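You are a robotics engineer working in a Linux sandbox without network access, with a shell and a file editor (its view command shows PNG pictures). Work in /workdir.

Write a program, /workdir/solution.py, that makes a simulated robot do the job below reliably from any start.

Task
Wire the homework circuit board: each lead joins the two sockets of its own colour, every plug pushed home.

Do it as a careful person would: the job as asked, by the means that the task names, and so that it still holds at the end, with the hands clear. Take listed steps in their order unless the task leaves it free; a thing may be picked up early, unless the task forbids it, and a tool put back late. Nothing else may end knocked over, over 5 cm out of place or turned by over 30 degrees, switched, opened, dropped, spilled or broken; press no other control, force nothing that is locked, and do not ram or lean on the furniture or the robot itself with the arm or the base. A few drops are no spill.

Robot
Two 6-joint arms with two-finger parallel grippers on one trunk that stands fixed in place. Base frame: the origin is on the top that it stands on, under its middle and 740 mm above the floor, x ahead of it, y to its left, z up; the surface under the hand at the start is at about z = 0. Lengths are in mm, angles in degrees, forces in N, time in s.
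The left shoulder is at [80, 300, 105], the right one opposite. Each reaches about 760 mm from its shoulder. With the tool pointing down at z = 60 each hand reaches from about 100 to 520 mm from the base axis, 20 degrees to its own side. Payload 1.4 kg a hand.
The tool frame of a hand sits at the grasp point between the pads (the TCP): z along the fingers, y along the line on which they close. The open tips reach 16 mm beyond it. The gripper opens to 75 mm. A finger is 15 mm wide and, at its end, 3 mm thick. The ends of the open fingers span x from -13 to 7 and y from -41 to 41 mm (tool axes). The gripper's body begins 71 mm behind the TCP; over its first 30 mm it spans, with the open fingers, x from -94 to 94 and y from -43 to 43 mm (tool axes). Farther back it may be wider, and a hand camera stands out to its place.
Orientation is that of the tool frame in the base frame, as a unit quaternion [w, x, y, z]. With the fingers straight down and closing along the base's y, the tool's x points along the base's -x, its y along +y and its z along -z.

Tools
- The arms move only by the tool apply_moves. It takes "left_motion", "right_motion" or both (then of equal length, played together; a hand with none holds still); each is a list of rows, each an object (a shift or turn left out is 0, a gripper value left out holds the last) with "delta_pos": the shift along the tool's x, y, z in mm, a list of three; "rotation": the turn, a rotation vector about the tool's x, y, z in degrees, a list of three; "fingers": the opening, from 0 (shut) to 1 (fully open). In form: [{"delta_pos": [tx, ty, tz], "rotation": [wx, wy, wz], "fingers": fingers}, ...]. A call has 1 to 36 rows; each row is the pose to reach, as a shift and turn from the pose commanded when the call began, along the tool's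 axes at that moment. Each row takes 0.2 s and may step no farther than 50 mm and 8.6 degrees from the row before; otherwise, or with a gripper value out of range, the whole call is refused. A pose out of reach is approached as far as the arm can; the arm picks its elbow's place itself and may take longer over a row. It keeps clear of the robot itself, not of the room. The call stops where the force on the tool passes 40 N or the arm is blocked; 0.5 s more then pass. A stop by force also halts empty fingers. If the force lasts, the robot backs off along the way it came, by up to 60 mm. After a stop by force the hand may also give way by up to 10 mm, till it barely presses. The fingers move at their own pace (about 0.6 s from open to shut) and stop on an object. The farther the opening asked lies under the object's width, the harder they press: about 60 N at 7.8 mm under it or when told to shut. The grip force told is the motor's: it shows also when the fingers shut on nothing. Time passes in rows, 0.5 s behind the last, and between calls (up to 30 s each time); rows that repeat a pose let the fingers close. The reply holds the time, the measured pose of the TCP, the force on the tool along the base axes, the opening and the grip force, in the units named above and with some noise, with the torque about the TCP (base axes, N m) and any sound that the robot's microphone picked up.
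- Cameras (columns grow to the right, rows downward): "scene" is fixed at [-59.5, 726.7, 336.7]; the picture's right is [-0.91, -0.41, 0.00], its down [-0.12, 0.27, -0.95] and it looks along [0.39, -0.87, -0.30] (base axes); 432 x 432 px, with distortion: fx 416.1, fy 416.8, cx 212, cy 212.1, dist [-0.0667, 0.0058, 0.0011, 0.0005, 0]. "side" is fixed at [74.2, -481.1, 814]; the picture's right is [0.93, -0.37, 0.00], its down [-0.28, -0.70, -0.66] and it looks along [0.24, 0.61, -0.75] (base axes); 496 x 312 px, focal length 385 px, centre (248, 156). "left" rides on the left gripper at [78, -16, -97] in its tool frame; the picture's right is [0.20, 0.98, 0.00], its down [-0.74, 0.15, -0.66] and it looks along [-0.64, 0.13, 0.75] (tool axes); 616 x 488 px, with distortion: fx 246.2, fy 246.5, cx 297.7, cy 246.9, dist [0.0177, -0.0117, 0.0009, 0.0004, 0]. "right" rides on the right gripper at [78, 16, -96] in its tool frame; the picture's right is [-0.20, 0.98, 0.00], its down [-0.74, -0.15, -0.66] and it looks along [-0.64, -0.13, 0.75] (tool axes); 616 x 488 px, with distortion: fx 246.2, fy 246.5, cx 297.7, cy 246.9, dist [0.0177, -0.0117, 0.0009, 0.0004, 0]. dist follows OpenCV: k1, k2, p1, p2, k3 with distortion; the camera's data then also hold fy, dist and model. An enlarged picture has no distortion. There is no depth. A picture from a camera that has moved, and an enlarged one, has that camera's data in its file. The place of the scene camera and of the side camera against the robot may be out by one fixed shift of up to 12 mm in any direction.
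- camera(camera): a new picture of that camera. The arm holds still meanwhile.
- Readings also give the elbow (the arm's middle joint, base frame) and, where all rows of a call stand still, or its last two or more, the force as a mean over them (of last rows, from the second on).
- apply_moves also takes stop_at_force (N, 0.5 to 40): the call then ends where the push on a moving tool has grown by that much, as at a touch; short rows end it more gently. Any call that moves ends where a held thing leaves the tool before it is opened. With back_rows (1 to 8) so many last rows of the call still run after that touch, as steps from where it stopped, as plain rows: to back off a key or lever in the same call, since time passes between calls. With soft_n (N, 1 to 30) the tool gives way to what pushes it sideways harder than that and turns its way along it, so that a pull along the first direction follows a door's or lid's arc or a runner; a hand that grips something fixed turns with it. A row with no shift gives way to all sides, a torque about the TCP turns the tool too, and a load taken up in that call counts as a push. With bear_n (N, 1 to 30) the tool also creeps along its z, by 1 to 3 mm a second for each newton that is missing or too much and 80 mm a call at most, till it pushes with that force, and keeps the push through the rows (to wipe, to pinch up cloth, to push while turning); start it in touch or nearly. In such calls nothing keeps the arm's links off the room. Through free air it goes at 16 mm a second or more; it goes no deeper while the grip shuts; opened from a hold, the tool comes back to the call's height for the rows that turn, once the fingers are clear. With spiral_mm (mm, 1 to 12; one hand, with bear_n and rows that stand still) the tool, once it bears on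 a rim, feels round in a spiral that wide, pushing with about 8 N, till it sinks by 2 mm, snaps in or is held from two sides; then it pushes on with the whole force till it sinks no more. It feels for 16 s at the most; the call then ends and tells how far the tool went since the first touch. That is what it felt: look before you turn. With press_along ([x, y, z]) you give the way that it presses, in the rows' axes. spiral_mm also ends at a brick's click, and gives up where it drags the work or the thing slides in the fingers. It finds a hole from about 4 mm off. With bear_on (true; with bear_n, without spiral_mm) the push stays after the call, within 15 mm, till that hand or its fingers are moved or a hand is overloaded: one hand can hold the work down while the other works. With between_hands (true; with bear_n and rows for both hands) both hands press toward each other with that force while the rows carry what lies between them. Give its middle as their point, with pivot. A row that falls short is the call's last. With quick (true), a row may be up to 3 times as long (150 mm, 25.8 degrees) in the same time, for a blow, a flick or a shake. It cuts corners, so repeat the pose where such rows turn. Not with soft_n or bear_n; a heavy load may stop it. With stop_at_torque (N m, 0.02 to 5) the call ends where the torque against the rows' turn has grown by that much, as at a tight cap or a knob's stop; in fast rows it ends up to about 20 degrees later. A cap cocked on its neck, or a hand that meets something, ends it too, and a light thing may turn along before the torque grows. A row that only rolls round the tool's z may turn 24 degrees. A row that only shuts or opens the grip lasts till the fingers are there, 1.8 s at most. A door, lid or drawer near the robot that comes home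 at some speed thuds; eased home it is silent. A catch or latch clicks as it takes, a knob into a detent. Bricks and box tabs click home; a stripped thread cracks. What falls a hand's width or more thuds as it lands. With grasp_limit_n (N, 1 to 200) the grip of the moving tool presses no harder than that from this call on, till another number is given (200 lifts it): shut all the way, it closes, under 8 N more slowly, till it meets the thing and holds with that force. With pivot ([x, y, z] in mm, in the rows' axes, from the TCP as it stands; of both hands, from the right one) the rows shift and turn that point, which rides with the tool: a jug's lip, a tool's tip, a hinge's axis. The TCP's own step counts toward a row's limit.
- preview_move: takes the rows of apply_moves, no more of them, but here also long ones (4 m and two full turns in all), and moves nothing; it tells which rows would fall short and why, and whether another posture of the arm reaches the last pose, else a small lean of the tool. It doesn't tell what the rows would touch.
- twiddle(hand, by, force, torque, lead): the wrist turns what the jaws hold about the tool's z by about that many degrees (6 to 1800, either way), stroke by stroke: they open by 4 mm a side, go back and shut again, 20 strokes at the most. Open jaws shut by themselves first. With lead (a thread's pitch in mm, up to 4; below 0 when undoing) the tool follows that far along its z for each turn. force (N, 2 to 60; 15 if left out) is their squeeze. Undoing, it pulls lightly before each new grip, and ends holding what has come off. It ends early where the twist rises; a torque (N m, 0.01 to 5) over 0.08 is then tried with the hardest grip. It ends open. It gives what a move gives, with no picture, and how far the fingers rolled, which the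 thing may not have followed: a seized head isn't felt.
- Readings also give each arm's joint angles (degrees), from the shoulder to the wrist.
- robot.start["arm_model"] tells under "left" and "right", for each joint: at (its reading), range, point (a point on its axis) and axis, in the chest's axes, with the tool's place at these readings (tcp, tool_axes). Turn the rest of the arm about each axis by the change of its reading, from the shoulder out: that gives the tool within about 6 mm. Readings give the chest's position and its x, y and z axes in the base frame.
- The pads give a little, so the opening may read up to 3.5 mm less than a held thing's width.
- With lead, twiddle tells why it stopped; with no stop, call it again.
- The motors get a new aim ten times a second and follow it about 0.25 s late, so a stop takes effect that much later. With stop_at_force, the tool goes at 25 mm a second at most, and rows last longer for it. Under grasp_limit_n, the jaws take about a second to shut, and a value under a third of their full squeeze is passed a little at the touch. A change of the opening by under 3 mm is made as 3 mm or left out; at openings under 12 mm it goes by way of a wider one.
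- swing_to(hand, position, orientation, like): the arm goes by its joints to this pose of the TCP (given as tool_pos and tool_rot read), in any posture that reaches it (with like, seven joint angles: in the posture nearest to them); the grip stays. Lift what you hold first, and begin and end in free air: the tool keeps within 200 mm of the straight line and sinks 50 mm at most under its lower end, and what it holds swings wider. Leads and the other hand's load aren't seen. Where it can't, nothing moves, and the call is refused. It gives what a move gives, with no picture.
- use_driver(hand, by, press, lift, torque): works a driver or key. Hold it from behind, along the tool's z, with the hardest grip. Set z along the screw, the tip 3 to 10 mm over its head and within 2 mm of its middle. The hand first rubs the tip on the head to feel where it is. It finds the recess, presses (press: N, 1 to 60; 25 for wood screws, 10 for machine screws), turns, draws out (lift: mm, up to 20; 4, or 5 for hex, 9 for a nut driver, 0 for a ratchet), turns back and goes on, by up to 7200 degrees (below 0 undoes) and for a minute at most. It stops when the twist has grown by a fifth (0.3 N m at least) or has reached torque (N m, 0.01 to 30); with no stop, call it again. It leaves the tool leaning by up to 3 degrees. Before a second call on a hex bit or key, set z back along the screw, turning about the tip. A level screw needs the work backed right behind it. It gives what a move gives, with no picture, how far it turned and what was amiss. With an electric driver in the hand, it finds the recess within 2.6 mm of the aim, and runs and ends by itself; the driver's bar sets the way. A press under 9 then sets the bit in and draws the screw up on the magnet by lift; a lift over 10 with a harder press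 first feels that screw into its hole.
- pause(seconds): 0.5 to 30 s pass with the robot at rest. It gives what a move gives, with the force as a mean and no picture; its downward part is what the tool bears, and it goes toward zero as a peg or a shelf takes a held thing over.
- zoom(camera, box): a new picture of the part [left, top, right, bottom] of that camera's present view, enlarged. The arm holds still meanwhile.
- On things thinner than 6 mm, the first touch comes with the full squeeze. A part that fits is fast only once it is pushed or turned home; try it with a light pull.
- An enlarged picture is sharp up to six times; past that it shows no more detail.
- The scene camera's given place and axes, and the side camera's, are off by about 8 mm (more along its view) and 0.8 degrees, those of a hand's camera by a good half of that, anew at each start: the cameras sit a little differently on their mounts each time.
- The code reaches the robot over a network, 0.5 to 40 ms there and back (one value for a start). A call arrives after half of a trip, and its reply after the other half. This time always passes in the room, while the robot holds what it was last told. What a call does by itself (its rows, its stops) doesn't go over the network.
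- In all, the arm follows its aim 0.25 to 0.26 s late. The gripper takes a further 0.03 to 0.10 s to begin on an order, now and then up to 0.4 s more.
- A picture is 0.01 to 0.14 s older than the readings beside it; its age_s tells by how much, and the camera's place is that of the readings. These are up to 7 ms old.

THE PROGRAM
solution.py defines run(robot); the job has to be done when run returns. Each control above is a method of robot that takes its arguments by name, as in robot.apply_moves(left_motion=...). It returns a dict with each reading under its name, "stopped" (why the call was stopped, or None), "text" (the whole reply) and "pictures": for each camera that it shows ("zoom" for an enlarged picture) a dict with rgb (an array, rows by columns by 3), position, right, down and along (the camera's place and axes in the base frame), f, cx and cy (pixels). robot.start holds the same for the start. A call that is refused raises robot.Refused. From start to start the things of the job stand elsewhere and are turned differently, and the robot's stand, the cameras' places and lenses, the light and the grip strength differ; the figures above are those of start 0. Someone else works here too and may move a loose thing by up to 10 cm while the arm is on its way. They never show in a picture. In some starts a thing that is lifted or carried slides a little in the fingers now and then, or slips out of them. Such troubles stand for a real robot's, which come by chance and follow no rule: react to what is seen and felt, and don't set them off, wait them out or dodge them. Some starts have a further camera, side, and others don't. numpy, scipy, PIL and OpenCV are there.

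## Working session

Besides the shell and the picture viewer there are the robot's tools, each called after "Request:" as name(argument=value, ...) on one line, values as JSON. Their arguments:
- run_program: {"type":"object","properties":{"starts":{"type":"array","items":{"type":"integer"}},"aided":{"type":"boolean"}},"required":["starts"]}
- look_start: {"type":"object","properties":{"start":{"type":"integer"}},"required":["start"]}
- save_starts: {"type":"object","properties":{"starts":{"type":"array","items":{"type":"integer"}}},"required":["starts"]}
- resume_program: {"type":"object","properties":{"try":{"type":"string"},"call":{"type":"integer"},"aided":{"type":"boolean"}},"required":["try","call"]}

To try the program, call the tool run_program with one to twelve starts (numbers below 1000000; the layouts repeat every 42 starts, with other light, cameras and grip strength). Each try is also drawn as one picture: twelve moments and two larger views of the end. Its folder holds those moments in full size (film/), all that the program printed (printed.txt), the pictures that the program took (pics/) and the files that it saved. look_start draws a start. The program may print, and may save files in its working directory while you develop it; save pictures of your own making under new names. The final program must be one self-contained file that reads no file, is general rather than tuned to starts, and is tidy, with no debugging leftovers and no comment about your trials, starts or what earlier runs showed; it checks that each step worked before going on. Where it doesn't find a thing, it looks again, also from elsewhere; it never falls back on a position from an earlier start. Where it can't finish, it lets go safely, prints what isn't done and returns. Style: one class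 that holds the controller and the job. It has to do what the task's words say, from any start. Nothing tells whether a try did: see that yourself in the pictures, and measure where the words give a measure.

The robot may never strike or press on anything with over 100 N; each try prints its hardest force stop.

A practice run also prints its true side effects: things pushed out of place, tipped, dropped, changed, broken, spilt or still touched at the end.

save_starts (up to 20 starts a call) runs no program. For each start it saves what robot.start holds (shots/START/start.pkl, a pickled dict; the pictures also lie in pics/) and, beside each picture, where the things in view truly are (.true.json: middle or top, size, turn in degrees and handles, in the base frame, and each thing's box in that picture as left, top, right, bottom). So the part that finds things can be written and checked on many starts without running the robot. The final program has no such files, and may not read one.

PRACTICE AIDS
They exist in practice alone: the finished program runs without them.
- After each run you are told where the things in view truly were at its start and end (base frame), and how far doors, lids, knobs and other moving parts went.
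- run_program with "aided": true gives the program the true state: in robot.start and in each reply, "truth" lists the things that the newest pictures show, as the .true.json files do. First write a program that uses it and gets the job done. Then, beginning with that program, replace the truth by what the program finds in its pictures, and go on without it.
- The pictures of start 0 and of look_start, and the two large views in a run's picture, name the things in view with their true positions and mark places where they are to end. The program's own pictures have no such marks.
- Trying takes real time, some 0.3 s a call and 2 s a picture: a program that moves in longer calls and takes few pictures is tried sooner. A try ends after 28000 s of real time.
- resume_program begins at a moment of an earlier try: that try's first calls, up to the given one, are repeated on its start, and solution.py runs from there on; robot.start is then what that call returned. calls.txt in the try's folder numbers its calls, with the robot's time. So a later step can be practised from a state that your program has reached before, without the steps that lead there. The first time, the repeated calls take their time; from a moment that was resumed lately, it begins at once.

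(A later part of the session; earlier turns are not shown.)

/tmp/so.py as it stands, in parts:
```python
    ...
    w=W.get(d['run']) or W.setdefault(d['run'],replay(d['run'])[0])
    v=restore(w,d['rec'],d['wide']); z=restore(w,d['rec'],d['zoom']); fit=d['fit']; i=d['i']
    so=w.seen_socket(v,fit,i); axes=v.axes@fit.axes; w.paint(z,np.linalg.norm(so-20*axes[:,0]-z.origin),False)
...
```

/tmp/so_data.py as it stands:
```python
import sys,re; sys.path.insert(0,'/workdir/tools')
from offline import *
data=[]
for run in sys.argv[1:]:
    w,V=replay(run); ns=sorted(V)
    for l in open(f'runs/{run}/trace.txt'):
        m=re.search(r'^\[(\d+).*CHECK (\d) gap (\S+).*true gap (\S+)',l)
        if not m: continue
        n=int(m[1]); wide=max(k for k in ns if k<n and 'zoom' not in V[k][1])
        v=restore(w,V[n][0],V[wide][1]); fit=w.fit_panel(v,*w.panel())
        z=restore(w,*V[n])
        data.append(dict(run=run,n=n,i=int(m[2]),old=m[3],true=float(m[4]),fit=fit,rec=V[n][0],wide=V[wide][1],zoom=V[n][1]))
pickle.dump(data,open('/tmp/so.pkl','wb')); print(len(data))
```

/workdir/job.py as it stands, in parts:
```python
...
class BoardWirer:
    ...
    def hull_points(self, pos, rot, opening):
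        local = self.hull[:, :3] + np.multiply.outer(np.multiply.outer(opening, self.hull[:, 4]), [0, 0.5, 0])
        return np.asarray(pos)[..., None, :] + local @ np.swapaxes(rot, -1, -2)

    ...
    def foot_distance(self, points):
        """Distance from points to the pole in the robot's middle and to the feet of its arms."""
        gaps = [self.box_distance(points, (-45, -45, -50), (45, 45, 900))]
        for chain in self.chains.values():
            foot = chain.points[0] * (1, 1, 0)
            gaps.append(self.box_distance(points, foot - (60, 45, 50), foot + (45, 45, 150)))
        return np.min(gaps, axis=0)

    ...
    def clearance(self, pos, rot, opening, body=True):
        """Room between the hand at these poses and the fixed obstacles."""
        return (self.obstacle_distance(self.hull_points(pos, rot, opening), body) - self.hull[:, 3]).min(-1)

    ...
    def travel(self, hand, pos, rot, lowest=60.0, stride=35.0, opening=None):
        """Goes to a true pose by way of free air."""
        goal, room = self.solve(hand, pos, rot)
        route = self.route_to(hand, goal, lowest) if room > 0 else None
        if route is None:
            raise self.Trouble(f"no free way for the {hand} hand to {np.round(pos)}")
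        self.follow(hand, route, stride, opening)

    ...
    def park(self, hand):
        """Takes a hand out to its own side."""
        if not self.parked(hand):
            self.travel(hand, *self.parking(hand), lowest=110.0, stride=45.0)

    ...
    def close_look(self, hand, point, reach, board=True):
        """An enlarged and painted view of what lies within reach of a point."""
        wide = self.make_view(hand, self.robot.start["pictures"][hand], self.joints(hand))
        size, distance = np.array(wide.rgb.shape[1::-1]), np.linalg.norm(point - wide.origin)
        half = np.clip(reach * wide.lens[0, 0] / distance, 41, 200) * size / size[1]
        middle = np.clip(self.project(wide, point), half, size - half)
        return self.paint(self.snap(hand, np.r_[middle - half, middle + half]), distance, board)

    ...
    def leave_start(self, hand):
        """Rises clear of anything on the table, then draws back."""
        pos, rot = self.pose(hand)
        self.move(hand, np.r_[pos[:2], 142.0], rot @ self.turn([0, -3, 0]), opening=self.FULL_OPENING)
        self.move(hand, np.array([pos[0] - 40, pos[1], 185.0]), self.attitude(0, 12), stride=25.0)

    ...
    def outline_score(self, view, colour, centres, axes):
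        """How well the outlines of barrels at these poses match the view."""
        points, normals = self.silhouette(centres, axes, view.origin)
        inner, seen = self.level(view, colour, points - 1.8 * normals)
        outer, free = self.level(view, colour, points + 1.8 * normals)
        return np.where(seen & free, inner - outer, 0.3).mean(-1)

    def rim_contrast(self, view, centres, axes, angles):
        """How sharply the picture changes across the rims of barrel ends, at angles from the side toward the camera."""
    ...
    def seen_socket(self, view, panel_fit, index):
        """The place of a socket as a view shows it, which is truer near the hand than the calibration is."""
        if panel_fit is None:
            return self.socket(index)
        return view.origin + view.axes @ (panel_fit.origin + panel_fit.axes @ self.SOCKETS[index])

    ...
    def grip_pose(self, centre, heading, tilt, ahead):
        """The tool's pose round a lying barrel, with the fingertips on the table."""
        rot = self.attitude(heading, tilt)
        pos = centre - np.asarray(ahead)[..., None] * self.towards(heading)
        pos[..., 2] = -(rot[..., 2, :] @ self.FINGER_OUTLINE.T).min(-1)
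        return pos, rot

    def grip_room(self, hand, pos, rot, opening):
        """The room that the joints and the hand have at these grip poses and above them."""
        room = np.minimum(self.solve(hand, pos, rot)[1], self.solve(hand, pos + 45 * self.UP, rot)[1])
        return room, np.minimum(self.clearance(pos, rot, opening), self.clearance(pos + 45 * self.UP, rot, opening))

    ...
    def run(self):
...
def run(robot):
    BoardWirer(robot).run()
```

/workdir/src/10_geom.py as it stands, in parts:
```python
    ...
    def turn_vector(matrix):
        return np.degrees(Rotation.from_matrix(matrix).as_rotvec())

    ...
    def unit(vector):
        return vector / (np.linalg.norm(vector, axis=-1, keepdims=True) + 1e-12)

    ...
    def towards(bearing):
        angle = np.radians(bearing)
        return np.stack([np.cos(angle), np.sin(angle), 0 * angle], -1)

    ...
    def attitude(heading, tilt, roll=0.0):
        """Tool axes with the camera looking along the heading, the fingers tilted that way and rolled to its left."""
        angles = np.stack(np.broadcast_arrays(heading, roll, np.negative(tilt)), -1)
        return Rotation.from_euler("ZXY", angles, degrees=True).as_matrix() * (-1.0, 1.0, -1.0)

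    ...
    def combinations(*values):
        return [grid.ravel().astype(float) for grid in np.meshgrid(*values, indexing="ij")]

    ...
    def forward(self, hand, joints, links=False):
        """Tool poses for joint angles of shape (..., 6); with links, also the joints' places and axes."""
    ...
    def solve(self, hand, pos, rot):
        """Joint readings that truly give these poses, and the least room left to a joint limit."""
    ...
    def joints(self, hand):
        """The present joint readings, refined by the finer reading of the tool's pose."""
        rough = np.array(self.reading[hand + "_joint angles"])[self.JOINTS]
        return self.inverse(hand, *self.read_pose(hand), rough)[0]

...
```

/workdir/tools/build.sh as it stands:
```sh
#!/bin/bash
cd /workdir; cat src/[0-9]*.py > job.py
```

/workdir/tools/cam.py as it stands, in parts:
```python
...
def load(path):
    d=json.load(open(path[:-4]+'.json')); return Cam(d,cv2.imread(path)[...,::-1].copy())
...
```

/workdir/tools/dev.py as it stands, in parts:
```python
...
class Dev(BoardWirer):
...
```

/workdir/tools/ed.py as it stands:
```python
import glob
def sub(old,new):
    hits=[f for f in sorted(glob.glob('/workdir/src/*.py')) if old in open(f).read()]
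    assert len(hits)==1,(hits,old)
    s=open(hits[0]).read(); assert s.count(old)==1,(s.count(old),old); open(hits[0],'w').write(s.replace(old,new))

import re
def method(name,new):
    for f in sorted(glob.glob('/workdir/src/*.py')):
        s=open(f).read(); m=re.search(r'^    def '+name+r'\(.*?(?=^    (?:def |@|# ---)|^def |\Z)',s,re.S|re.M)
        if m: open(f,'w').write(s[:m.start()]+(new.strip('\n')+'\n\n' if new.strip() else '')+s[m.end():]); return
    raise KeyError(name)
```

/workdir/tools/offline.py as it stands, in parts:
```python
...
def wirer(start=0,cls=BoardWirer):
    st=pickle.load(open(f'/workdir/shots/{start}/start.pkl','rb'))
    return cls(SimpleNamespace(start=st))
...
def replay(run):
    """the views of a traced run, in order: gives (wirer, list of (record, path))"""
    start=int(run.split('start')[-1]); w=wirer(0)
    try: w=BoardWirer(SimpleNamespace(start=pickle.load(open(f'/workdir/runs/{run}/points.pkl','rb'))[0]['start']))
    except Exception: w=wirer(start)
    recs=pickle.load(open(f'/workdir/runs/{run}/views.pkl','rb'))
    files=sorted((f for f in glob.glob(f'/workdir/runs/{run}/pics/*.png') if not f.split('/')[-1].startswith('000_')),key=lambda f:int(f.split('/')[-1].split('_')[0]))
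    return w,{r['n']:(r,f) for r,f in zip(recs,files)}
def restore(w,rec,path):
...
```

```bash
cd /workdir && python - <<'EOF'
s=open('tools/offline.py').read()
s=s.replace('''    return w,{r['n']:(r,f)''','''    if int(run[:3])<22:
        for r in recs: r['state']=convert(w,r['state'])
    return w,{r['n']:(r,f)''')
s+='''
def convert(w,st):
    st=st.copy()
    for i,h in enumerate(w.HANDS): st[i*18+15:i*18+18]+=np.radians(st[i*18:i*18+6])@w.chains[h].levers
    return st
'''
open('tools/offline.py','w').write(s)
EOF
python /tmp/so_data.py 018_start0 019_start{1,2,3,4,5,6}; sed -i "s/fit=d\['fit'\]; i=d\['i'\]/fit=d['fit']; i=d['i']\n    if fit is None: continue/" /tmp/so.py;  python /tmp/so.py
```

```text
95
018_start0 134 7 true -5.2 old 0.2 [np.float64(-8.0), np.float64(0.5), np.float64(0.75), np.float64(0.5), np.float64(0.5)] o 0.67 fr 0.82 re 0.65 margin 0.53 0.0 0.0
018_start0 240 2 true -6.8 old 0.2 [np.float64(2.0), np.float64(-5.5), np.float64(0.5), np.float64(0.25), np.float64(0.25)] o 0.65 fr 0.61 re 0.60 margin 0.29 0.5 0.0
018_start0 339 6 true -7.2 old -1.1 [np.float64(0.25), np.float64(-1.0), np.float64(-0.75), np.float64(-1.0), np.float64(-0.75)] o 0.60 fr 0.62 re 0.59 margin 0.50 0.0 0.0
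019_start1 136 7 true -0.4 old -1.6 [np.float64(-3.75), np.float64(-4.5), np.float64(-3.5), np.float64(-4.5), np.float64(-0.5)] o 0.54 fr 0.65 re 0.57 margin 0.00 0.5 0.0
019_start1 495 3 true -0.7 old -1.1 [np.float64(-7.75), np.float64(-6.0), np.float64(-7.75), np.float64(-6.0), np.float64(-0.75)] o 0.49 fr 0.72 re 0.53 margin 0.04 1.0 2.0
019_start1 501 7 true 1.2 old 6.5 [np.float64(-6.25), np.float64(-4.75), np.float64(-4.5), np.float64(-4.75), np.float64(-4.75)] o 0.77 fr 0.78 re 0.40 margin 0.13 -0.5 -2.0
019_start1 544 3 true 0.7 old 0.3 [np.float64(-7.75), np.float64(-5.75), np.float64(-7.75), np.float64(-6.0), np.float64(-0.75)] o 0.48 fr 0.68 re 0.53 margin 0.02 0.0 0.0
019_start1 550 7 true 0.7 old 2.5 [np.float64(-4.25), np.float64(-5.0), np.float64(1.0), np.float64(-5.0), np.float64(-5.0)] o 0.72 fr 0.80 re 0.41 margin 0.05 -0.5 -4.0
019_start2 171 7 true 1.2 old -1.7 [np.float64(-5.25), np.float64(-6.0), np.float64(-0.75), np.float64(-0.75), np.float64(-0.75)] o 0.62 fr 0.73 re 0.65 margin 0.44 0.0 0.0
019_start3 505 0 true 1.2 old -0.3 [np.float64(-3.25), np.float64(-0.5), np.float64(-0.5), np.float64(-0.5), np.float64(-0.5)] o 0.69 fr 0.75 re 0.56 margin 0.43 1.0 2.0
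019_start3 508 0 true 1.2 old -0.6 [np.float64(-2.25), np.float64(-4.0), np.float64(-0.5), np.float64(-0.5), np.float64(-0.5)] o 0.71 fr 0.75 re 0.55 margin 0.45 1.0 2.0
019_start5 490 7 true 0.0 old -3.2 [np.float64(-4.0), np.float64(-4.5), np.float64(-4.5), np.float64(-4.75), np.float64(-4.75)] o 0.81 fr 0.79 re 0.48 margin 0.09 -0.5 -2.0
019_start5 540 7 true 0.0 old -4.0 [np.float64(-3.75), np.float64(-4.5), np.float64(-3.75), np.float64(-4.5), np.float64(-4.5)] o 0.84 fr 0.78 re 0.46 margin 0.08 -0.5 -2.0
[-2.6 -4.2 -0.7 -0.9 -0.7] [3.1 2.3 2.2 1.9 1.7] [-8.4 -7.2 -8.4 -6.7 -6. ] [8.8 6.2 8.2 7.  7. ]
```

```bash
cd /workdir && python - <<'EOF'
import sys; sys.path.insert(0,'tools')
from ed import *
method('standoff','''
    def standoff(self, view, panel_fit, index):
        """How far the plug in a socket stands off the panel, by a close look; None if no plug is seen."""
        socket, axes = self.seen_socket(view, panel_fit, index), view.axes @ panel_fit.axes
        view = self.close_look(view.hand, socket - 20 * axes[:, 0], 40.0, board=False)
        gap, across, yaw = self.combinations(np.arange(-1.5, 15, 0.25), np.arange(-1, 1.1, 0.5), range(-4, 5, 2))
        axis = self.unit(axes[:, 0] + np.outer(np.radians(yaw), axes[:, 1]))
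        centre = socket - (gap + self.FRONT)[:, None] * axis + np.outer(across, axes[:, 1])
        outline = self.outline_score(view, self.SOCKET_COLOURS[index], centre, axis)
        front, rear = (self.rim_contrast(view, centre + end * axis, axis, np.arange(-arc, arc + 1, 10))
                       for end, arc in ((self.FRONT, 60), (self.REAR, 130)))
        best = (outline + front + 2 * rear).argmax()
        return gap[best] if outline[best] > 0.3 else None
''')
EOF
tools/build.sh
cat > solution.py <<'EOF'
import sys; sys.path.insert(0,'/workdir/tools')
from dev import *
def run(robot):
    s=Dev(robot); out=[]; rng=np.random.default_rng(1)
    for h in s.HANDS: s.leave_start(h)
    s.park('left')
    h='right'; s.travel(h,np.array([300,-150,190.]),s.attitude(0,10)); 
    n=6000; c=np.c_[rng.uniform(60,340,n),rng.uniform(-420,250,n),np.full(n,6.)]; hd=rng.uniform(-180,180,n); tl=rng.choice([2,12,22,35],n)
    pos,rot=s.grip_pose(c,hd,tl*1.,6.); room,gap=s.grip_room(h,pos,rot,25.)
    idx=np.flatnonzero((room>3)&(gap>-15)&(gap<50))[:700]; q0=s.joints(h); o,A=s.forward(h,q0)
    for i in idx:
        q1=s.solve(h,pos[i]+150*s.UP,rot[i]); q2=s.solve(h,pos[i],rot[i])[0]
        mid=np.r_[q2[0],q0[1:5],q2[5]]
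        path=np.vstack([np.linspace(q0,mid,4)[1:],np.linspace(mid,q2,5)[1:]]); P,R=s.forward(h,path)
        rows=[{'delta_pos':a.tolist(),'rotation':b.tolist()} for a,b in zip((P-o)@A,s.turn_vector(A.T@R))]
        try: t=s.robot.preview_move(right_motion=rows)['text']
        except robot.Refused as e: t='refused '+str(e)
        out.append((q2,gap[i],t))
    pickle.dump(out,open('prev.pkl','wb')); print(len(out))
EOF
```

```text
(no output)
```

Request:
run_program(starts=[0], aided=true)

```text
start 0: the program ran to its end; ended at 13 s after 706 calls; force stops 0; side effects: none; picture: runs/022_start0/film.png
truly, at the start (base frame, mm): yellow test lead middle [212.0, 104.0, 6.0]; yellow banana plug middle [201.0, 231.0, 6.0], turned -1.0 degrees; yellow banana plug middle [242.0, 230.0, 6.0], turned -1.0 degrees; blue test lead middle [286.0, 86.0, 4.0]; blue banana plug middle [271.0, 212.0, 6.0], turned 0.0 degrees; blue banana plug middle [312.0, 212.0, 6.0], turned 0.0 degrees; red test lead middle [391.0, -26.0, 4.0]; black test lead middle [352.0, 93.0, 4.0]; black banana plug middle [346.0, 212.0, 6.0], turned -3.0 degrees; black banana plug middle [386.0, 210.0, 6.0], turned -3.0 degrees; homework circuit board middle [520.0, 115.0, 62.0], turned -82.0 degrees; yellow fish t-shirt middle [476.0, 628.0, 32.0], its own corners (two of the hem, then the upper outer ends) [[458.0, 619.0, 21.0], [479.0, 613.0, 1.0], [495.0, 688.0, 1.0], [500.0, 523.0, 8.0]], the middle of its top edge [538.0, 624.0, 1.0], 19% lying open
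truly, at the end (base frame, mm): yellow test lead middle [212.0, 104.0, 6.0]; yellow banana plug middle [201.0, 231.0, 6.0], turned -1.0 degrees; yellow banana plug middle [242.0, 230.0, 6.0], turned -1.0 degrees; blue test lead middle [286.0, 86.0, 4.0]; blue banana plug middle [271.0, 212.0, 6.0], turned 0.0 degrees; blue banana plug middle [312.0, 212.0, 6.0], turned 0.0 degrees; red test lead middle [391.0, -26.0, 4.0]; red banana plug middle [300.0, -99.0, 6.0], turned 122.0 degrees; red banana plug middle [279.0, -64.0, 6.0], turned 122.0 degrees; black test lead middle [352.0, 93.0, 4.0]; black banana plug middle [346.0, 212.0, 6.0], turned -3.0 degrees; black banana plug middle [386.0, 210.0, 6.0], turned -3.0 degrees; yellow fish t-shirt middle [476.0, 628.0, 32.0], its own corners (two of the hem, then the upper outer ends) [[458.0, 619.0, 21.0], [479.0, 613.0, 1.0], [495.0, 688.0, 1.0], [500.0, 523.0, 8.0]], the middle of its top edge [538.0, 624.0, 1.0], 19% lying open; homework circuit board middle [520.0, 115.0, 62.0], turned -82.0 degrees
700
```

```bash
cd /workdir && cat > /tmp/pv.py <<'EOF'
import sys,re; sys.path.insert(0,'/workdir/tools')
from offline import *
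from collections import Counter
out=pickle.load(open('runs/022_start0/prev.pkl','rb')); w=wirer(0); h='right'
print(Counter(re.sub(r'[\d.]+','#',t)[:150] for _,_,t in out).most_common())
bad=np.array(['7 (' in t for _,_,t in out]); gap=np.array([g for _,g,_ in out]); Q=np.array([q for q,_,_ in out])
for lo in range(-15,50,5):
    m=(gap>=lo)&(gap<lo+5); print(lo,m.sum(),bad[m].sum())
P,R=w.forward(h,Q); hp=w.hull_points(P,R,25.); d=w.foot_distance(hp)-w.hull[:,3]
for i in np.flatnonzero(bad&(gap>8))[:40]:
    k=d[i].argmin(); print(Q[i].round(),'tcp',P[i].round(),'gap %.0f'%gap[i],'ball',w.hull[k,:4],'at',hp[i,k].round(),out[i][2][29:110])
EOF
python /tmp/pv.py
```

```text
[('every row is in reach', 500), ("right hand would fall short: row # (row #: the arm would meet the robot's body; short by # mm and # degrees; no clear posture reaches the last pose fr", 120), ("right hand would fall short: row #, #, #, #, # (row #: the arm would meet the robot's body; short by # mm and # degrees; no clear posture reaches the ", 14), ('right hand would fall short: row #, #, #, #, # (row #: joint # at its end (# is at the shoulder); short by # mm and # degrees; no clear posture reache', 12), ('right hand would fall short: row #, #, #, #, # (row #: joint # at its end (# is at the shoulder); short by # mm and # degrees; another posture of the ', 12), ("right hand would fall short: row #, #, # (row #: the arm would meet the robot's body; short by # mm and # degrees; no clear posture reaches the last p", 8), ("right hand would fall short: row #, #, #, # (row #: the arm would meet the robot's body; short by # mm and # degrees; no clear posture reaches the las", 8), ('right hand would fall short: row # (row #: the arm would meet the other arm; short by # mm and # degrees; no clear posture reaches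 the last pose from ', 7), ("right hand would fall short: row #, # (row #: the arm would meet the robot's body; short by # mm and # degrees; no clear posture reaches the last pose", 7), ("right hand would fall short: row #, #, #, #, # (row #: the arm would meet the robot's body; short by # mm and # degrees; another posture of the arm re", 3), ("right hand would fall short: row #, # (row #: the arm would meet the robot's body; short by # mm and # degrees; another posture of the arm reaches the", 3), ("right hand would fall short: row #, #, #, # (row #: the arm would meet the robot's body; short by # mm and # degrees; another posture of the arm reach", 3), ("right hand would fall short: row #, #, # (row #: the arm would meet the robot's body; short by # mm and # degrees; another posture of the arm reaches ", 1), ('right hand would fall short: row #, #, #, # (row #: joint # at its end (# is at the shoulder); short by # mm and # degrees; another posture of the arm', 1), ("right hand would fall short: row # (row #: the arm would meet the robot's body; short by # mm and # degrees; another posture of the arm reaches the la", 1)]
-15 29 17
-10 50 27
-5 35 24
0 42 23
5 35 15
10 57 17
15 52 12
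20 70 18
25 68 15
30 72 7
35 60 10
40 61 8
45 69 5
[80. 50. 58. 72. 92. 78.] tcp [108. 166.  16.] gap 39 ball [-12.  32. -82.  19.] at [116. 198.  99.] row 7 (row 7: the arm would meet the robot's body; short by 16.0 mm and 1.0 degre
[-88. -33. 151.  64. 102. 101.] tcp [  73. -420.   17.] gap 11 ball [-82. -30. -55.  12.] at [  11. -368.   88.] row 3, 4, 5, 6, 7 (row 3: joint 4 at its end (1 is at the shoulder); short by 138
[ 86.  39.  76.  50. 106.  47.] tcp [112. 165.  17.] gap 22 ball [-82.  30. -55.  12.] at [130. 232.  99.] row 5, 6, 7 (row 5: the arm would meet the robot's body; short by 65.0 mm and 4.0
[ 77.  42.  75.  34.  69. -34.] tcp [140. 218.  17.] gap 12 ball [-82.  30. -55.  12.] at [ 86. 232. 109.] row 7 (row 7: the arm would meet the robot's body; short by 20.0 mm and 2.0 degre
[84. 42. 72. 65. 92. 63.] tcp [ 67. 129.  16.] gap 22 ball [  84.  -14. -103.   17.] at [ -9.  84. 116.] row 4, 5, 6, 7 (row 4: the arm would meet the robot's body; short by 37.0 mm and 
[ 60. -24. 148.  55.  92.  61.] tcp [  98. -169.   16.] gap 35 ball [-12. -32. -82.  19.] at [ 106. -201.   99.] row 7 (row 7: the arm would meet the robot's body; short by 23.0 mm and 1.0 degre
[ 79. -22. 147.  53.  89. -41.] tcp [ 109. -177.   16.] gap 20 ball [  84.   14. -103.   17.] at [ 142. -259.  116.] row 7 (row 7: the arm would meet the robot's body; short by 30.0 mm and 1.0 degre
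[ -0. -30. 151.  59.  92. 106.] tcp [ 200. -264.   16.] gap 20 ball [-82. -30. -55.  12.] at [ 137. -329.   74.] row 7 (row 7: the arm would meet the robot's body; short by 13.0 mm and 0.0 degre
[ 81.  42.  73.  70.  55. -99.] tcp [ 67. 135.  17.] gap 37 ball [-82.  30. -55.  12.] at [ 30.  94. 109.] row 7 (row 7: the arm would meet the robot's body; short by 5.0 mm and 1.0 degree
[ 91.  41.  73.  62. 112.  79.] tcp [ 73. 150.  17.] gap 43 ball [-82.  30. -55.  12.] at [120. 202.  99.] row 3, 4, 5, 6, 7 (row 3: the arm would meet the robot's body; short by 39.0 mm a
[ 95. -14. 141.  60. 111. 110.] tcp [  64. -129.   17.] gap 27 ball [  84.   14. -103.   17.] at [-46. -89.  81.] row 3, 4, 5, 6, 7 (row 3: the arm would meet the robot's body; short by 9.0 mm an
[  69.  -21.  146.   60.   68. -101.] tcp [  95. -150.   17.] gap 42 ball [-82. -30. -55.  12.] at [ 48. -99.  99.] row 7 (row 7: the arm would meet the robot's body; short by 15.0 mm and 2.0 degre
[ 67. -27. 149.  51.  69. -70.] tcp [ 102. -149.   17.] gap 43 ball [-82. -30. -55.  12.] at [ 88. -80.  99.] row 7 (row 7: the arm would meet the robot's body; short by 14.0 mm and 1.0 degre
[ 97. -21. 147.  55.  88. -91.] tcp [  79. -137.   16.] gap 45 ball [-12. -32. -82.  19.] at [  65. -106.   99.] row 3, 4, 5, 6, 7 (row 3: joint 4 at its end (1 is at the shoulder); short by 87.
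[ 51. -26. 149.  37.  80. -27.] tcp [ 170. -149.   17.] gap 12 ball [  84.   14. -103.   17.] at [ 134. -261.   81.] row 7 (row 7: the arm would meet the robot's body; short by 11.0 mm and 1.0 degre
[  73.   17.  109.   62.   69. -112.] tcp [133.   7.  17.] gap 18 ball [-82. -30. -55.  12.] at [75. 46. 99.] row 3, 4, 5, 6, 7 (row 3: joint 4 at its end (1 is at the shoulder); short by 64.
[ 94. -10. 138.  59. 111. 108.] tcp [  67. -111.   17.] gap 9 ball [  84.   14. -103.   17.] at [-43. -71.  81.] row 5, 6, 7 (row 5: the arm would meet the robot's body; short by 50.0 mm and 5.0
[ 59. -31. 151.  63. 112.  98.] tcp [ 140. -209.   17.] gap 8 ball [-44. -32. -82.  19.] at [ 128. -240.  110.] row 7 (row 7: the arm would meet the robot's body; short by 28.0 mm and 2.0 degre
[ 87.  49.  60.  64. 125.  80.] tcp [143. 184.  17.] gap 24 ball [-12.  32. -82.  19.] at [103. 212.  91.] row 3, 4, 5, 6, 7 (row 3: the arm would meet the robot's body; short by 20.0 mm a
[ 16. -32. 151.  62.  68. -92.] tcp [ 170. -247.   17.] gap 13 ball [-44.  32. -82.  19.] at [ 136. -247.  110.] row 7 (row 7: the arm would meet the robot's body; short by 20.0 mm and 2.0 degre
[ 16. -27. 150.  56.  88. -62.] tcp [ 185. -299.   16.] gap 32 ball [-12.  32. -82.  19.] at [ 156. -283.   99.] row 7 (row 7: the arm would meet the robot's body; short by 6.0 mm and 0.0 degree
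[ 78.  55.  49.  61. 122.  64.] tcp [224. 207.  17.] gap 39 ball [  84.   14. -103.   17.] at [ 95. 200.  53.] row 7 (row 7: the arm would meet the robot's body; short by 14.0 mm and 1.0 degre
[ 46. -24. 147.  46.  84. -28.] tcp [ 173. -190.   17.] gap 9 ball [  84.   14. -103.   17.] at [ 131. -285.  100.] row 7 (row 7: the arm would meet the robot's body; short by 19.0 mm and 1.0 degre
[ 94.  47.  65.  62. 125.  80.] tcp [ 83. 182.  17.] gap 12 ball [-82.  30. -55.  12.] at [108. 231. 109.] row 3, 4, 5, 6, 7 (row 3: the arm would meet the robot's body; short by 55.0 mm a
[ 96.  35.  85.  53. 124.  78.] tcp [ 73. 137.  17.] gap 27 ball [  84.  -14. -103.   17.] at [-46.  89.  53.] row 3, 4, 5, 6, 7 (row 3: the arm would meet the robot's body; short by 63.0 mm a
[ 76.  41.  78.  27.  81. -14.] tcp [169. 223.  17.] gap 8 ball [-82.  30. -55.  12.] at [125. 257. 109.] row 7 (row 7: the arm would meet the other arm; short by 9.0 mm and 1.0 degrees; 
[ 85. -29. 151.  58.  88. -91.] tcp [ 110. -172.   16.] gap 32 ball [-12.  32. -82.  19.] at [  99. -204.   99.] row 7 (row 7: the arm would meet the robot's body; short by 37.0 mm and 1.0 degre
[ 35. -33. 152.  56. 101.  61.] tcp [ 155. -223.   17.] gap 13 ball [-12. -32. -82.  19.] at [ 136. -249.  100.] row 7 (row 7: the arm would meet the robot's body; short by 18.0 mm and 0.0 degre
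[-81. -34. 152.  62.  78. -89.] tcp [  70. -418.   17.] gap 19 ball [-44.  32. -82.  19.] at [  92. -383.  106.] row 7 (row 7: the arm would meet the robot's body; short by 53.0 mm and 3.0 degre
[ 85.  44.  68.  61.  69. -71.] tcp [ 81. 167.  17.] gap 15 ball [-82. -30. -55.  12.] at [ 47. 228.  99.] row 7 (row 7: the arm would meet the robot's body; short by 35.0 mm and 3.0 degre
[ 70. -32. 151.  57.  79. -69.] tcp [ 111. -185.   17.] gap 23 ball [-12.  32. -82.  19.] at [  94. -213.  100.] row 7 (row 7: the arm would meet the robot's body; short by 36.0 mm and 2.0 degre
[  76.  -16.  142.   57.   79. -107.] tcp [ 111. -130.   17.] gap 34 ball [-82. -30. -55.  12.] at [ 40. -91.  88.] row 3, 4, 5, 6, 7 (row 3: joint 4 at its end (1 is at the shoulder); short by 65.
[ 78.  46.  66.  62.  55. -79.] tcp [ 99. 180.  17.] gap 11 ball [-82. -30. -55.  12.] at [ 80. 232. 109.] row 7 (row 7: the arm would meet the robot's body; short by 16.0 mm and 2.0 degre
[-46. -28. 150.  57.  92.  70.] tcp [ 171. -362.   16.] gap 16 ball [-12. -32. -82.  19.] at [ 138. -356.   99.] row 7 (row 7: the arm would meet the robot's body; short by 11.0 mm and 0.0 degre
[ 91.  39.  77.  65.  88. -98.] tcp [ 89. 139.  16.] gap 28 ball [-82.  30. -55.  12.] at [16. 85. 74.] row 3, 4, 5, 6, 7 (row 3: joint 4 at its end (1 is at the shoulder); short by 82.
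[ 10. -31. 152.  59.  88. -68.] tcp [ 175. -315.   16.] gap 22 ball [-12.  32. -82.  19.] at [ 146. -300.   99.] row 7 (row 7: the arm would meet the robot's body; short by 23.0 mm and 1.0 degre
[  73.   14.  113.   61.   69. -112.] tcp [128.  -8.  17.] gap 13 ball [-82. -30. -55.  12.] at [70. 31. 99.] row 3, 4, 5, 6, 7 (row 3: joint 4 at its end (1 is at the shoulder); short by 64.
[  80.   25.   99.   56.   88. -101.] tcp [164.  61.  16.] gap 28 ball [-76.  32. -82.  19.] at [ 92.  27. 101.] row 4, 5, 6, 7 (row 4: joint 4 at its end (1 is at the shoulder); short by 28.0 m
[  86.   41.   73.   66.   88. -101.] tcp [125. 146.  16.] gap 37 ball [-82.  30. -55.  12.] at [52. 93. 74.] row 3, 4, 5, 6, 7 (row 3: joint 4 at its end (1 is at the shoulder); short by 78.
[  77.   34.   84.   68.   69. -106.] tcp [129.  93.  17.] gap 18 ball [-82.  30. -55.  12.] at [75. 48. 99.] row 3, 4, 5, 6, 7 (row 3: joint 4 at its end (1 is at the shoulder); short by 66.
```

```bash
cd /workdir && cat > /tmp/cov.py <<'EOF'
import sys,re,time; sys.path.insert(0,'/workdir/tools')
from offline import *
w=wirer(0); w.board_known=True
def gp(c,hd,tl,ah,roll,op):
    rot=w.attitude(hd,tl,roll); pos=c-ah[:,None]*w.towards(hd)
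    pos[:,2]=-(rot[:,2,:]@w.FINGER_OUTLINE.T).min(-1)+op/2*np.abs(rot[:,2,1])
    left=w.towards(hd+90); pos+=left*(((c-pos)*rot[:,:,1]).sum(1)/(left*rot[:,:,1]).sum(1))[:,None]
    return pos,rot
for panel in ([400,150,44,0],[460,110,44,8]):
  w.state[-4:]=panel; o,A=w.panel(); w.seated={3}
  for name,sk,tl,ro in (('plain',[0],(2,12,22,30,35,40),[0]),('tilts',[0],(-25,-12,2,12,22,35,48,60),[0]),('skew',[0,-20,20,-40,40],(-25,-12,2,12,22,35,48,60),[0]),('roll',[0,-20,20,-40,40],(-25,-12,2,12,22,35,48,60),[0,-20,20])):
    flip,s,t,r=w.combinations((0,180),sk,tl,ro); res=[]
    for d in (15,25,35,45,60,80):
        ok=[]
        for y in (-120,-40,60,130):
            for b in range(0,360,30):
                if d<6 or (np.cos(np.radians(b))*30>d) or (-np.cos(np.radians(b))*26>d): continue
                c=o*(1,1,0)+A@(-d,y,6); op=(12+16*np.abs(np.sin(np.radians(s))))/np.cos(np.radians(s))+7
                pos,rot=gp(c,b+flip+s,t,2.5+.2*t,r,op)
                g=np.minimum(w.clearance(pos,rot,op),w.clearance(pos+45*w.UP,rot,op))>2
                ok.append(g.any() and any((w.solve(h,pos[g],rot[g])[1]>3).any() for h in w.HANDS))
        res.append('%d:%.0f%%'%(d,100*np.mean(ok)))
    print(panel,name,*res,flush=True)
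EOF
time python /tmp/cov.py; grep -h "picked w" runs/019*/trace.txt | awk '{print $5,$8,$9,$10,$11}' | tr '\n' ';' | cut -c1-2500
```

```text
[400, 150, 44, 0] plain 15:0% 25:3% 35:50% 45:88% 60:100% 80:100%
[400, 150, 44, 0] tilts 15:0% 25:41% 35:67% 45:83% 60:100% 80:100%
[400, 150, 44, 0] skew 15:31% 25:81% 35:100% 45:100% 60:100% 80:100%
[400, 150, 44, 0] roll 15:100% 25:100% 35:100% 45:100% 60:100% 80:100%
[460, 110, 44, 8] plain 15:0% 25:0% 35:42% 45:88% 60:100% 80:100%
[460, 110, 44, 8] tilts 15:0% 25:38% 35:75% 45:88% 60:100% 80:100%
[460, 110, 44, 8] skew 15:31% 25:88% 35:100% 45:100% 60:100% 80:100%
[460, 110, 44, 8] roll 15:88% 25:100% 35:100% 45:100% 60:100% 80:100%
10.9 [-3.2 0. 15.1] ;10.1 [4.4 0. 9.8] ;10.9 [-1.9 -0. 10.3] ;10.9 [-0.5 0. 13.3] ;10.9 [-2.7 -0. 14.8] ;10.9 [-3.9 0. 15.6] ;10.9 [-2.7 0. 14.8] ;10.9 [-1.2 -0. 13.7] ;10.9 [ 0.1 0. 12.8];10.5 [-2.8 0. 14.9] ;10.9 [-2.8 -0. 14.9] ;10.9 [-2.2 0. 13.8] ;10.9 [-4.8 -0. 16.3] ;11.2 [-2.1 -0. 10.2] ;10.6 [-5.6 -0. 16.8] ;10.9 [-2.5 -0. 14.7] ;10.9 [-2.8 -0. 14.9] ;10.9 [-3.1 -0. 15. ];11.2 [-5.5 0. 16.7] ;10.9 [-4.8 -0. 16.2] ;10.6 [-3.1 -0. 15. ];11.2 [-3.3 -0. 15.2] ;10.9 [-1.8 -0. 14.1] ;11.2 [ 0.8 0. 12.5];10.6 [-2.3 -0. 15.2] ;10.9 [-1.5 0. 14. ];10.9 [-6.5 0. 17.3] ;10.8 [-2.1 0. 14.4] ;10.8 [-1.5 0. 14. ];11.0 [-2.4 0. 10.3] ;10.8 [-3.8 0. 15.6] ;10.8 [-4.4 0. 17. ];10.8 [-3. 0. 15.] ;10.8 [-3.1 0. 15.1] ;10.8 [-4.2 -0. 15.8] ;10.8 [-3.1 0. 15. ];10.8 [-0.8 0. 13.4] ;10.9 [-0.9 -0. 13.5] ;10.9 [-3.1 0. 15. ];10.6 [-3.2 0. 15.1] ;11.2 [-3.2 -0. 10.3] ;10.6 [-5.3 0. 16.6] ;10.9 [-6.6 0. 17.5] ;10.6 [ 0.3 0. 12.6];10.9 [-3.6 -0. 15.3] ;10.6 [-3.4 -0. 16. ];10.9 [-1.6 0. 10.3] ;10.6 [-2. -0. 14.3] ;10.8 [-3.3 -0. 15.2] ;10.4 [-2.3 0. 15.1] ;11.2 [-1.3 -0. 10.2] ;10.4 [-3.6 0. 15.4] ;10.8 [-4.4 0.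 15.9] ;10.8 [-1.8 0. 14.2] ;10.8 [-0.7 0. 13.4] ;10.4 [-3.7 -0. 15.4] ;10.8 [-1.7 0. 14.1] ;10.8 [-1.4 0. 13.8] ;10.8 [-2.2 0. 14.5] ;10.8 [-2.5 -0. 14.6] ;10.8 [-3.9 -0. 15.6] ;10.8 [-3.8 -0. 15.5] ;10.8 [-2. 0. 14.2] ;10.8 [-6. 0. 17.2] ;
real	0m18.988s
user	0m18.865s
sys	0m0.090s
```

```bash
cd /workdir && awk -F'[][ ]' '$2>=368 && $2<=400' runs/019_start2/trace.txt | cut -c1-200; awk -F'[][ ]' '$2>=84 && $2<=108' runs/019_start6/trace.txt | cut -c1-200;  awk -F'[][ ]' '$2>=375 && $2<=392' runs/019_start6/trace.txt | cut -c1-200; awk -F'[][ ]' '$2>=212 && $2<=229' runs/019_start3/trace.txt | cut -c1-200
```

```text
[368 593s]   inspect blue [268. 207.] -> [269.1 207.3   5.8] 90 score 1.13 lead 1.00 sup 0.90 true [260.1 209.    6. ] 91 tilt 90
[368 593s] PLAN blue [269. 207.] right flip 0.0 tilt 35.0 ahead 11.2 open 25.0 cost 0.1 land None
[372 604s]   inspect blue [269. 207.] -> [268.3 216.4   6.1] 89 score 0.95 lead 0.96 sup 0.87 true [260.1 209.    6. ] 91 tilt 90
[374 606s]   low look [267.2 212.9   5.3] 87 sup 0.90
[377 609s]   touch right off [1.7 2.2 4.2] F [-0.2, -0.9, 0.6]
[381 612s]   touch right off [-0.  -1.8 -0.4] F [-2.9, -3.8, 0.0]
[383 614s]   picked w 11.2 54.4 held [-5.5  0.  16.7]
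[384 614s]   held change along -6.3 up 1.2 side 0.0 pitch 3.4 tip 7.0 looks 1
[384 614s] TROUBLE the blue plug cannot be pushed in as it is held
[390 624s]   touch right off [ 0.5  0.7 10. ] F [-1.2, -2.7, -1.6]
[392 626s] STEP seated [3, 6, 7]
[396 635s] survey left [220. 252. 149.] yellow(162,208,89|1.21) yellow(202,203,86|1.22) red(253,274,35|1.16) blue(227,247,102|0.81)
[397 635s]   inspect blue [227. 247.] -> [227.5 247.1   5.7] 103 score 1.19 lead 1.00 sup 0.94 true [218.  248.1   6. ] 104 tilt 90
[397 635s] PLAN blue [227. 247.] right flip 0.0 tilt 35.0 ahead 11.2 open 25.0 cost 0.5 land None
[86 150s]   inspect black [347. 171.] -> [346.7 172.3   5.9] 46 score 0.73 lead 0.45 sup 0.61 true [337.6 175.8   6. ] 53 tilt 90
[88 152s]   low look [344.2 173.1   5.7] 54 sup 0.68
[92 155s]   touch right off [1.7 3.7 0.2] F [1.8, 3.6, -0.3]
[96 159s]   touch right off [-0.4 -0.4  0.1] F [0.7, 2.7, 0.7]
[98 161s]     reply stopped in row 4 (right hand): the held thing left the tool; the commanded pose is now the measured one {}
[98 161s] TROUBLE the right hand was stopped: stopped in row 4 (right hand): the held thing left the tool; the commanded pose is now the measured one
[100 166s] STEP seated [3]
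[104 175s] survey left [290. 225. 150.] blue(230,154,90|1.06) blue(271,153,89|1.04) black(355,173,61|0.70)
[105 175s]   inspect black [355. 173.] -> [355.3 173.9   5.7] 59 score 1.17 lead 0.88 sup 1.00 true [345.9 177.6   6. ] 58 tilt 90
[105 175s] TROUBLE no hand can take a black plug where it lies
[105 175s] STEP seated [3]
[107 179s] survey left [354. 174. 151.] black(355,173,59|0.99)
[108 179s]   inspect black [355. 173.] -> [355.4 173.2   5.6] 58 score 1.17 lead 0.86 sup 0.97 true [345.9 177.6   6. ] 58 tilt 90
[108 179s] TROUBLE no hand can take a black plug where it lies
[108 179s] STEP seated [3]
[376 600s] survey left [287. 113. 150.] yellow(294,119,12|1.25)
[377 600s]   inspect yellow [294. 119.] -> [295.  119.3   6.1] 12 score 1.30 lead 1.00 sup 1.00 true [287.1 123.2   6. ] 12 tilt 90
[377 600s] PLAN yellow [295. 119.] left flip 0.0 tilt 35.0 ahead 11.2 open 25.0 cost 1.1 land None
[379 604s]   inspect yellow [295. 119.] -> [293.8 119.4   6.1] 11 score 1.14 lead 0.67 sup 1.00 true [287.1 123.2   6. ] 12 tilt 90
[381 606s]   low look [292.5 119.    6. ] 12 sup 1.00
[384 608s]   touch left off [ 2.7 -1.3  3. ] F [-0.5, 1.1, 1.3]
[388 612s]   touch left off [-0.5 -1.7  0.7] F [1.0, 0.4, 0.2]
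[391 615s] TROUBLE the fingers did not close on the yellow plug alone
[391 615s] STEP seated [1, 3, 5, 6]
[215 349s]   inspect red [ 301. -243.] -> [ 297.5 -258.2    6.9] -107 score 1.02 lead 0.53 sup 1.00 true [ 288.8 -254.8    6. ] 72 tilt 90
[217 350s]   low look [ 297.  -252.9    7.1] -107 sup 1.00
[220 353s]   touch left off [-1.4 -1.8 12.9] F [1.7, -1.7, 1.1]
[225 357s]   touch left off [ 0.4 -0.8 -4.6] F [3.6, -8.1, -0.7]
[228 361s] TROUBLE the fingers did not close on the red plug alone
[229 361s] STEP seated [3, 4, 7]
```

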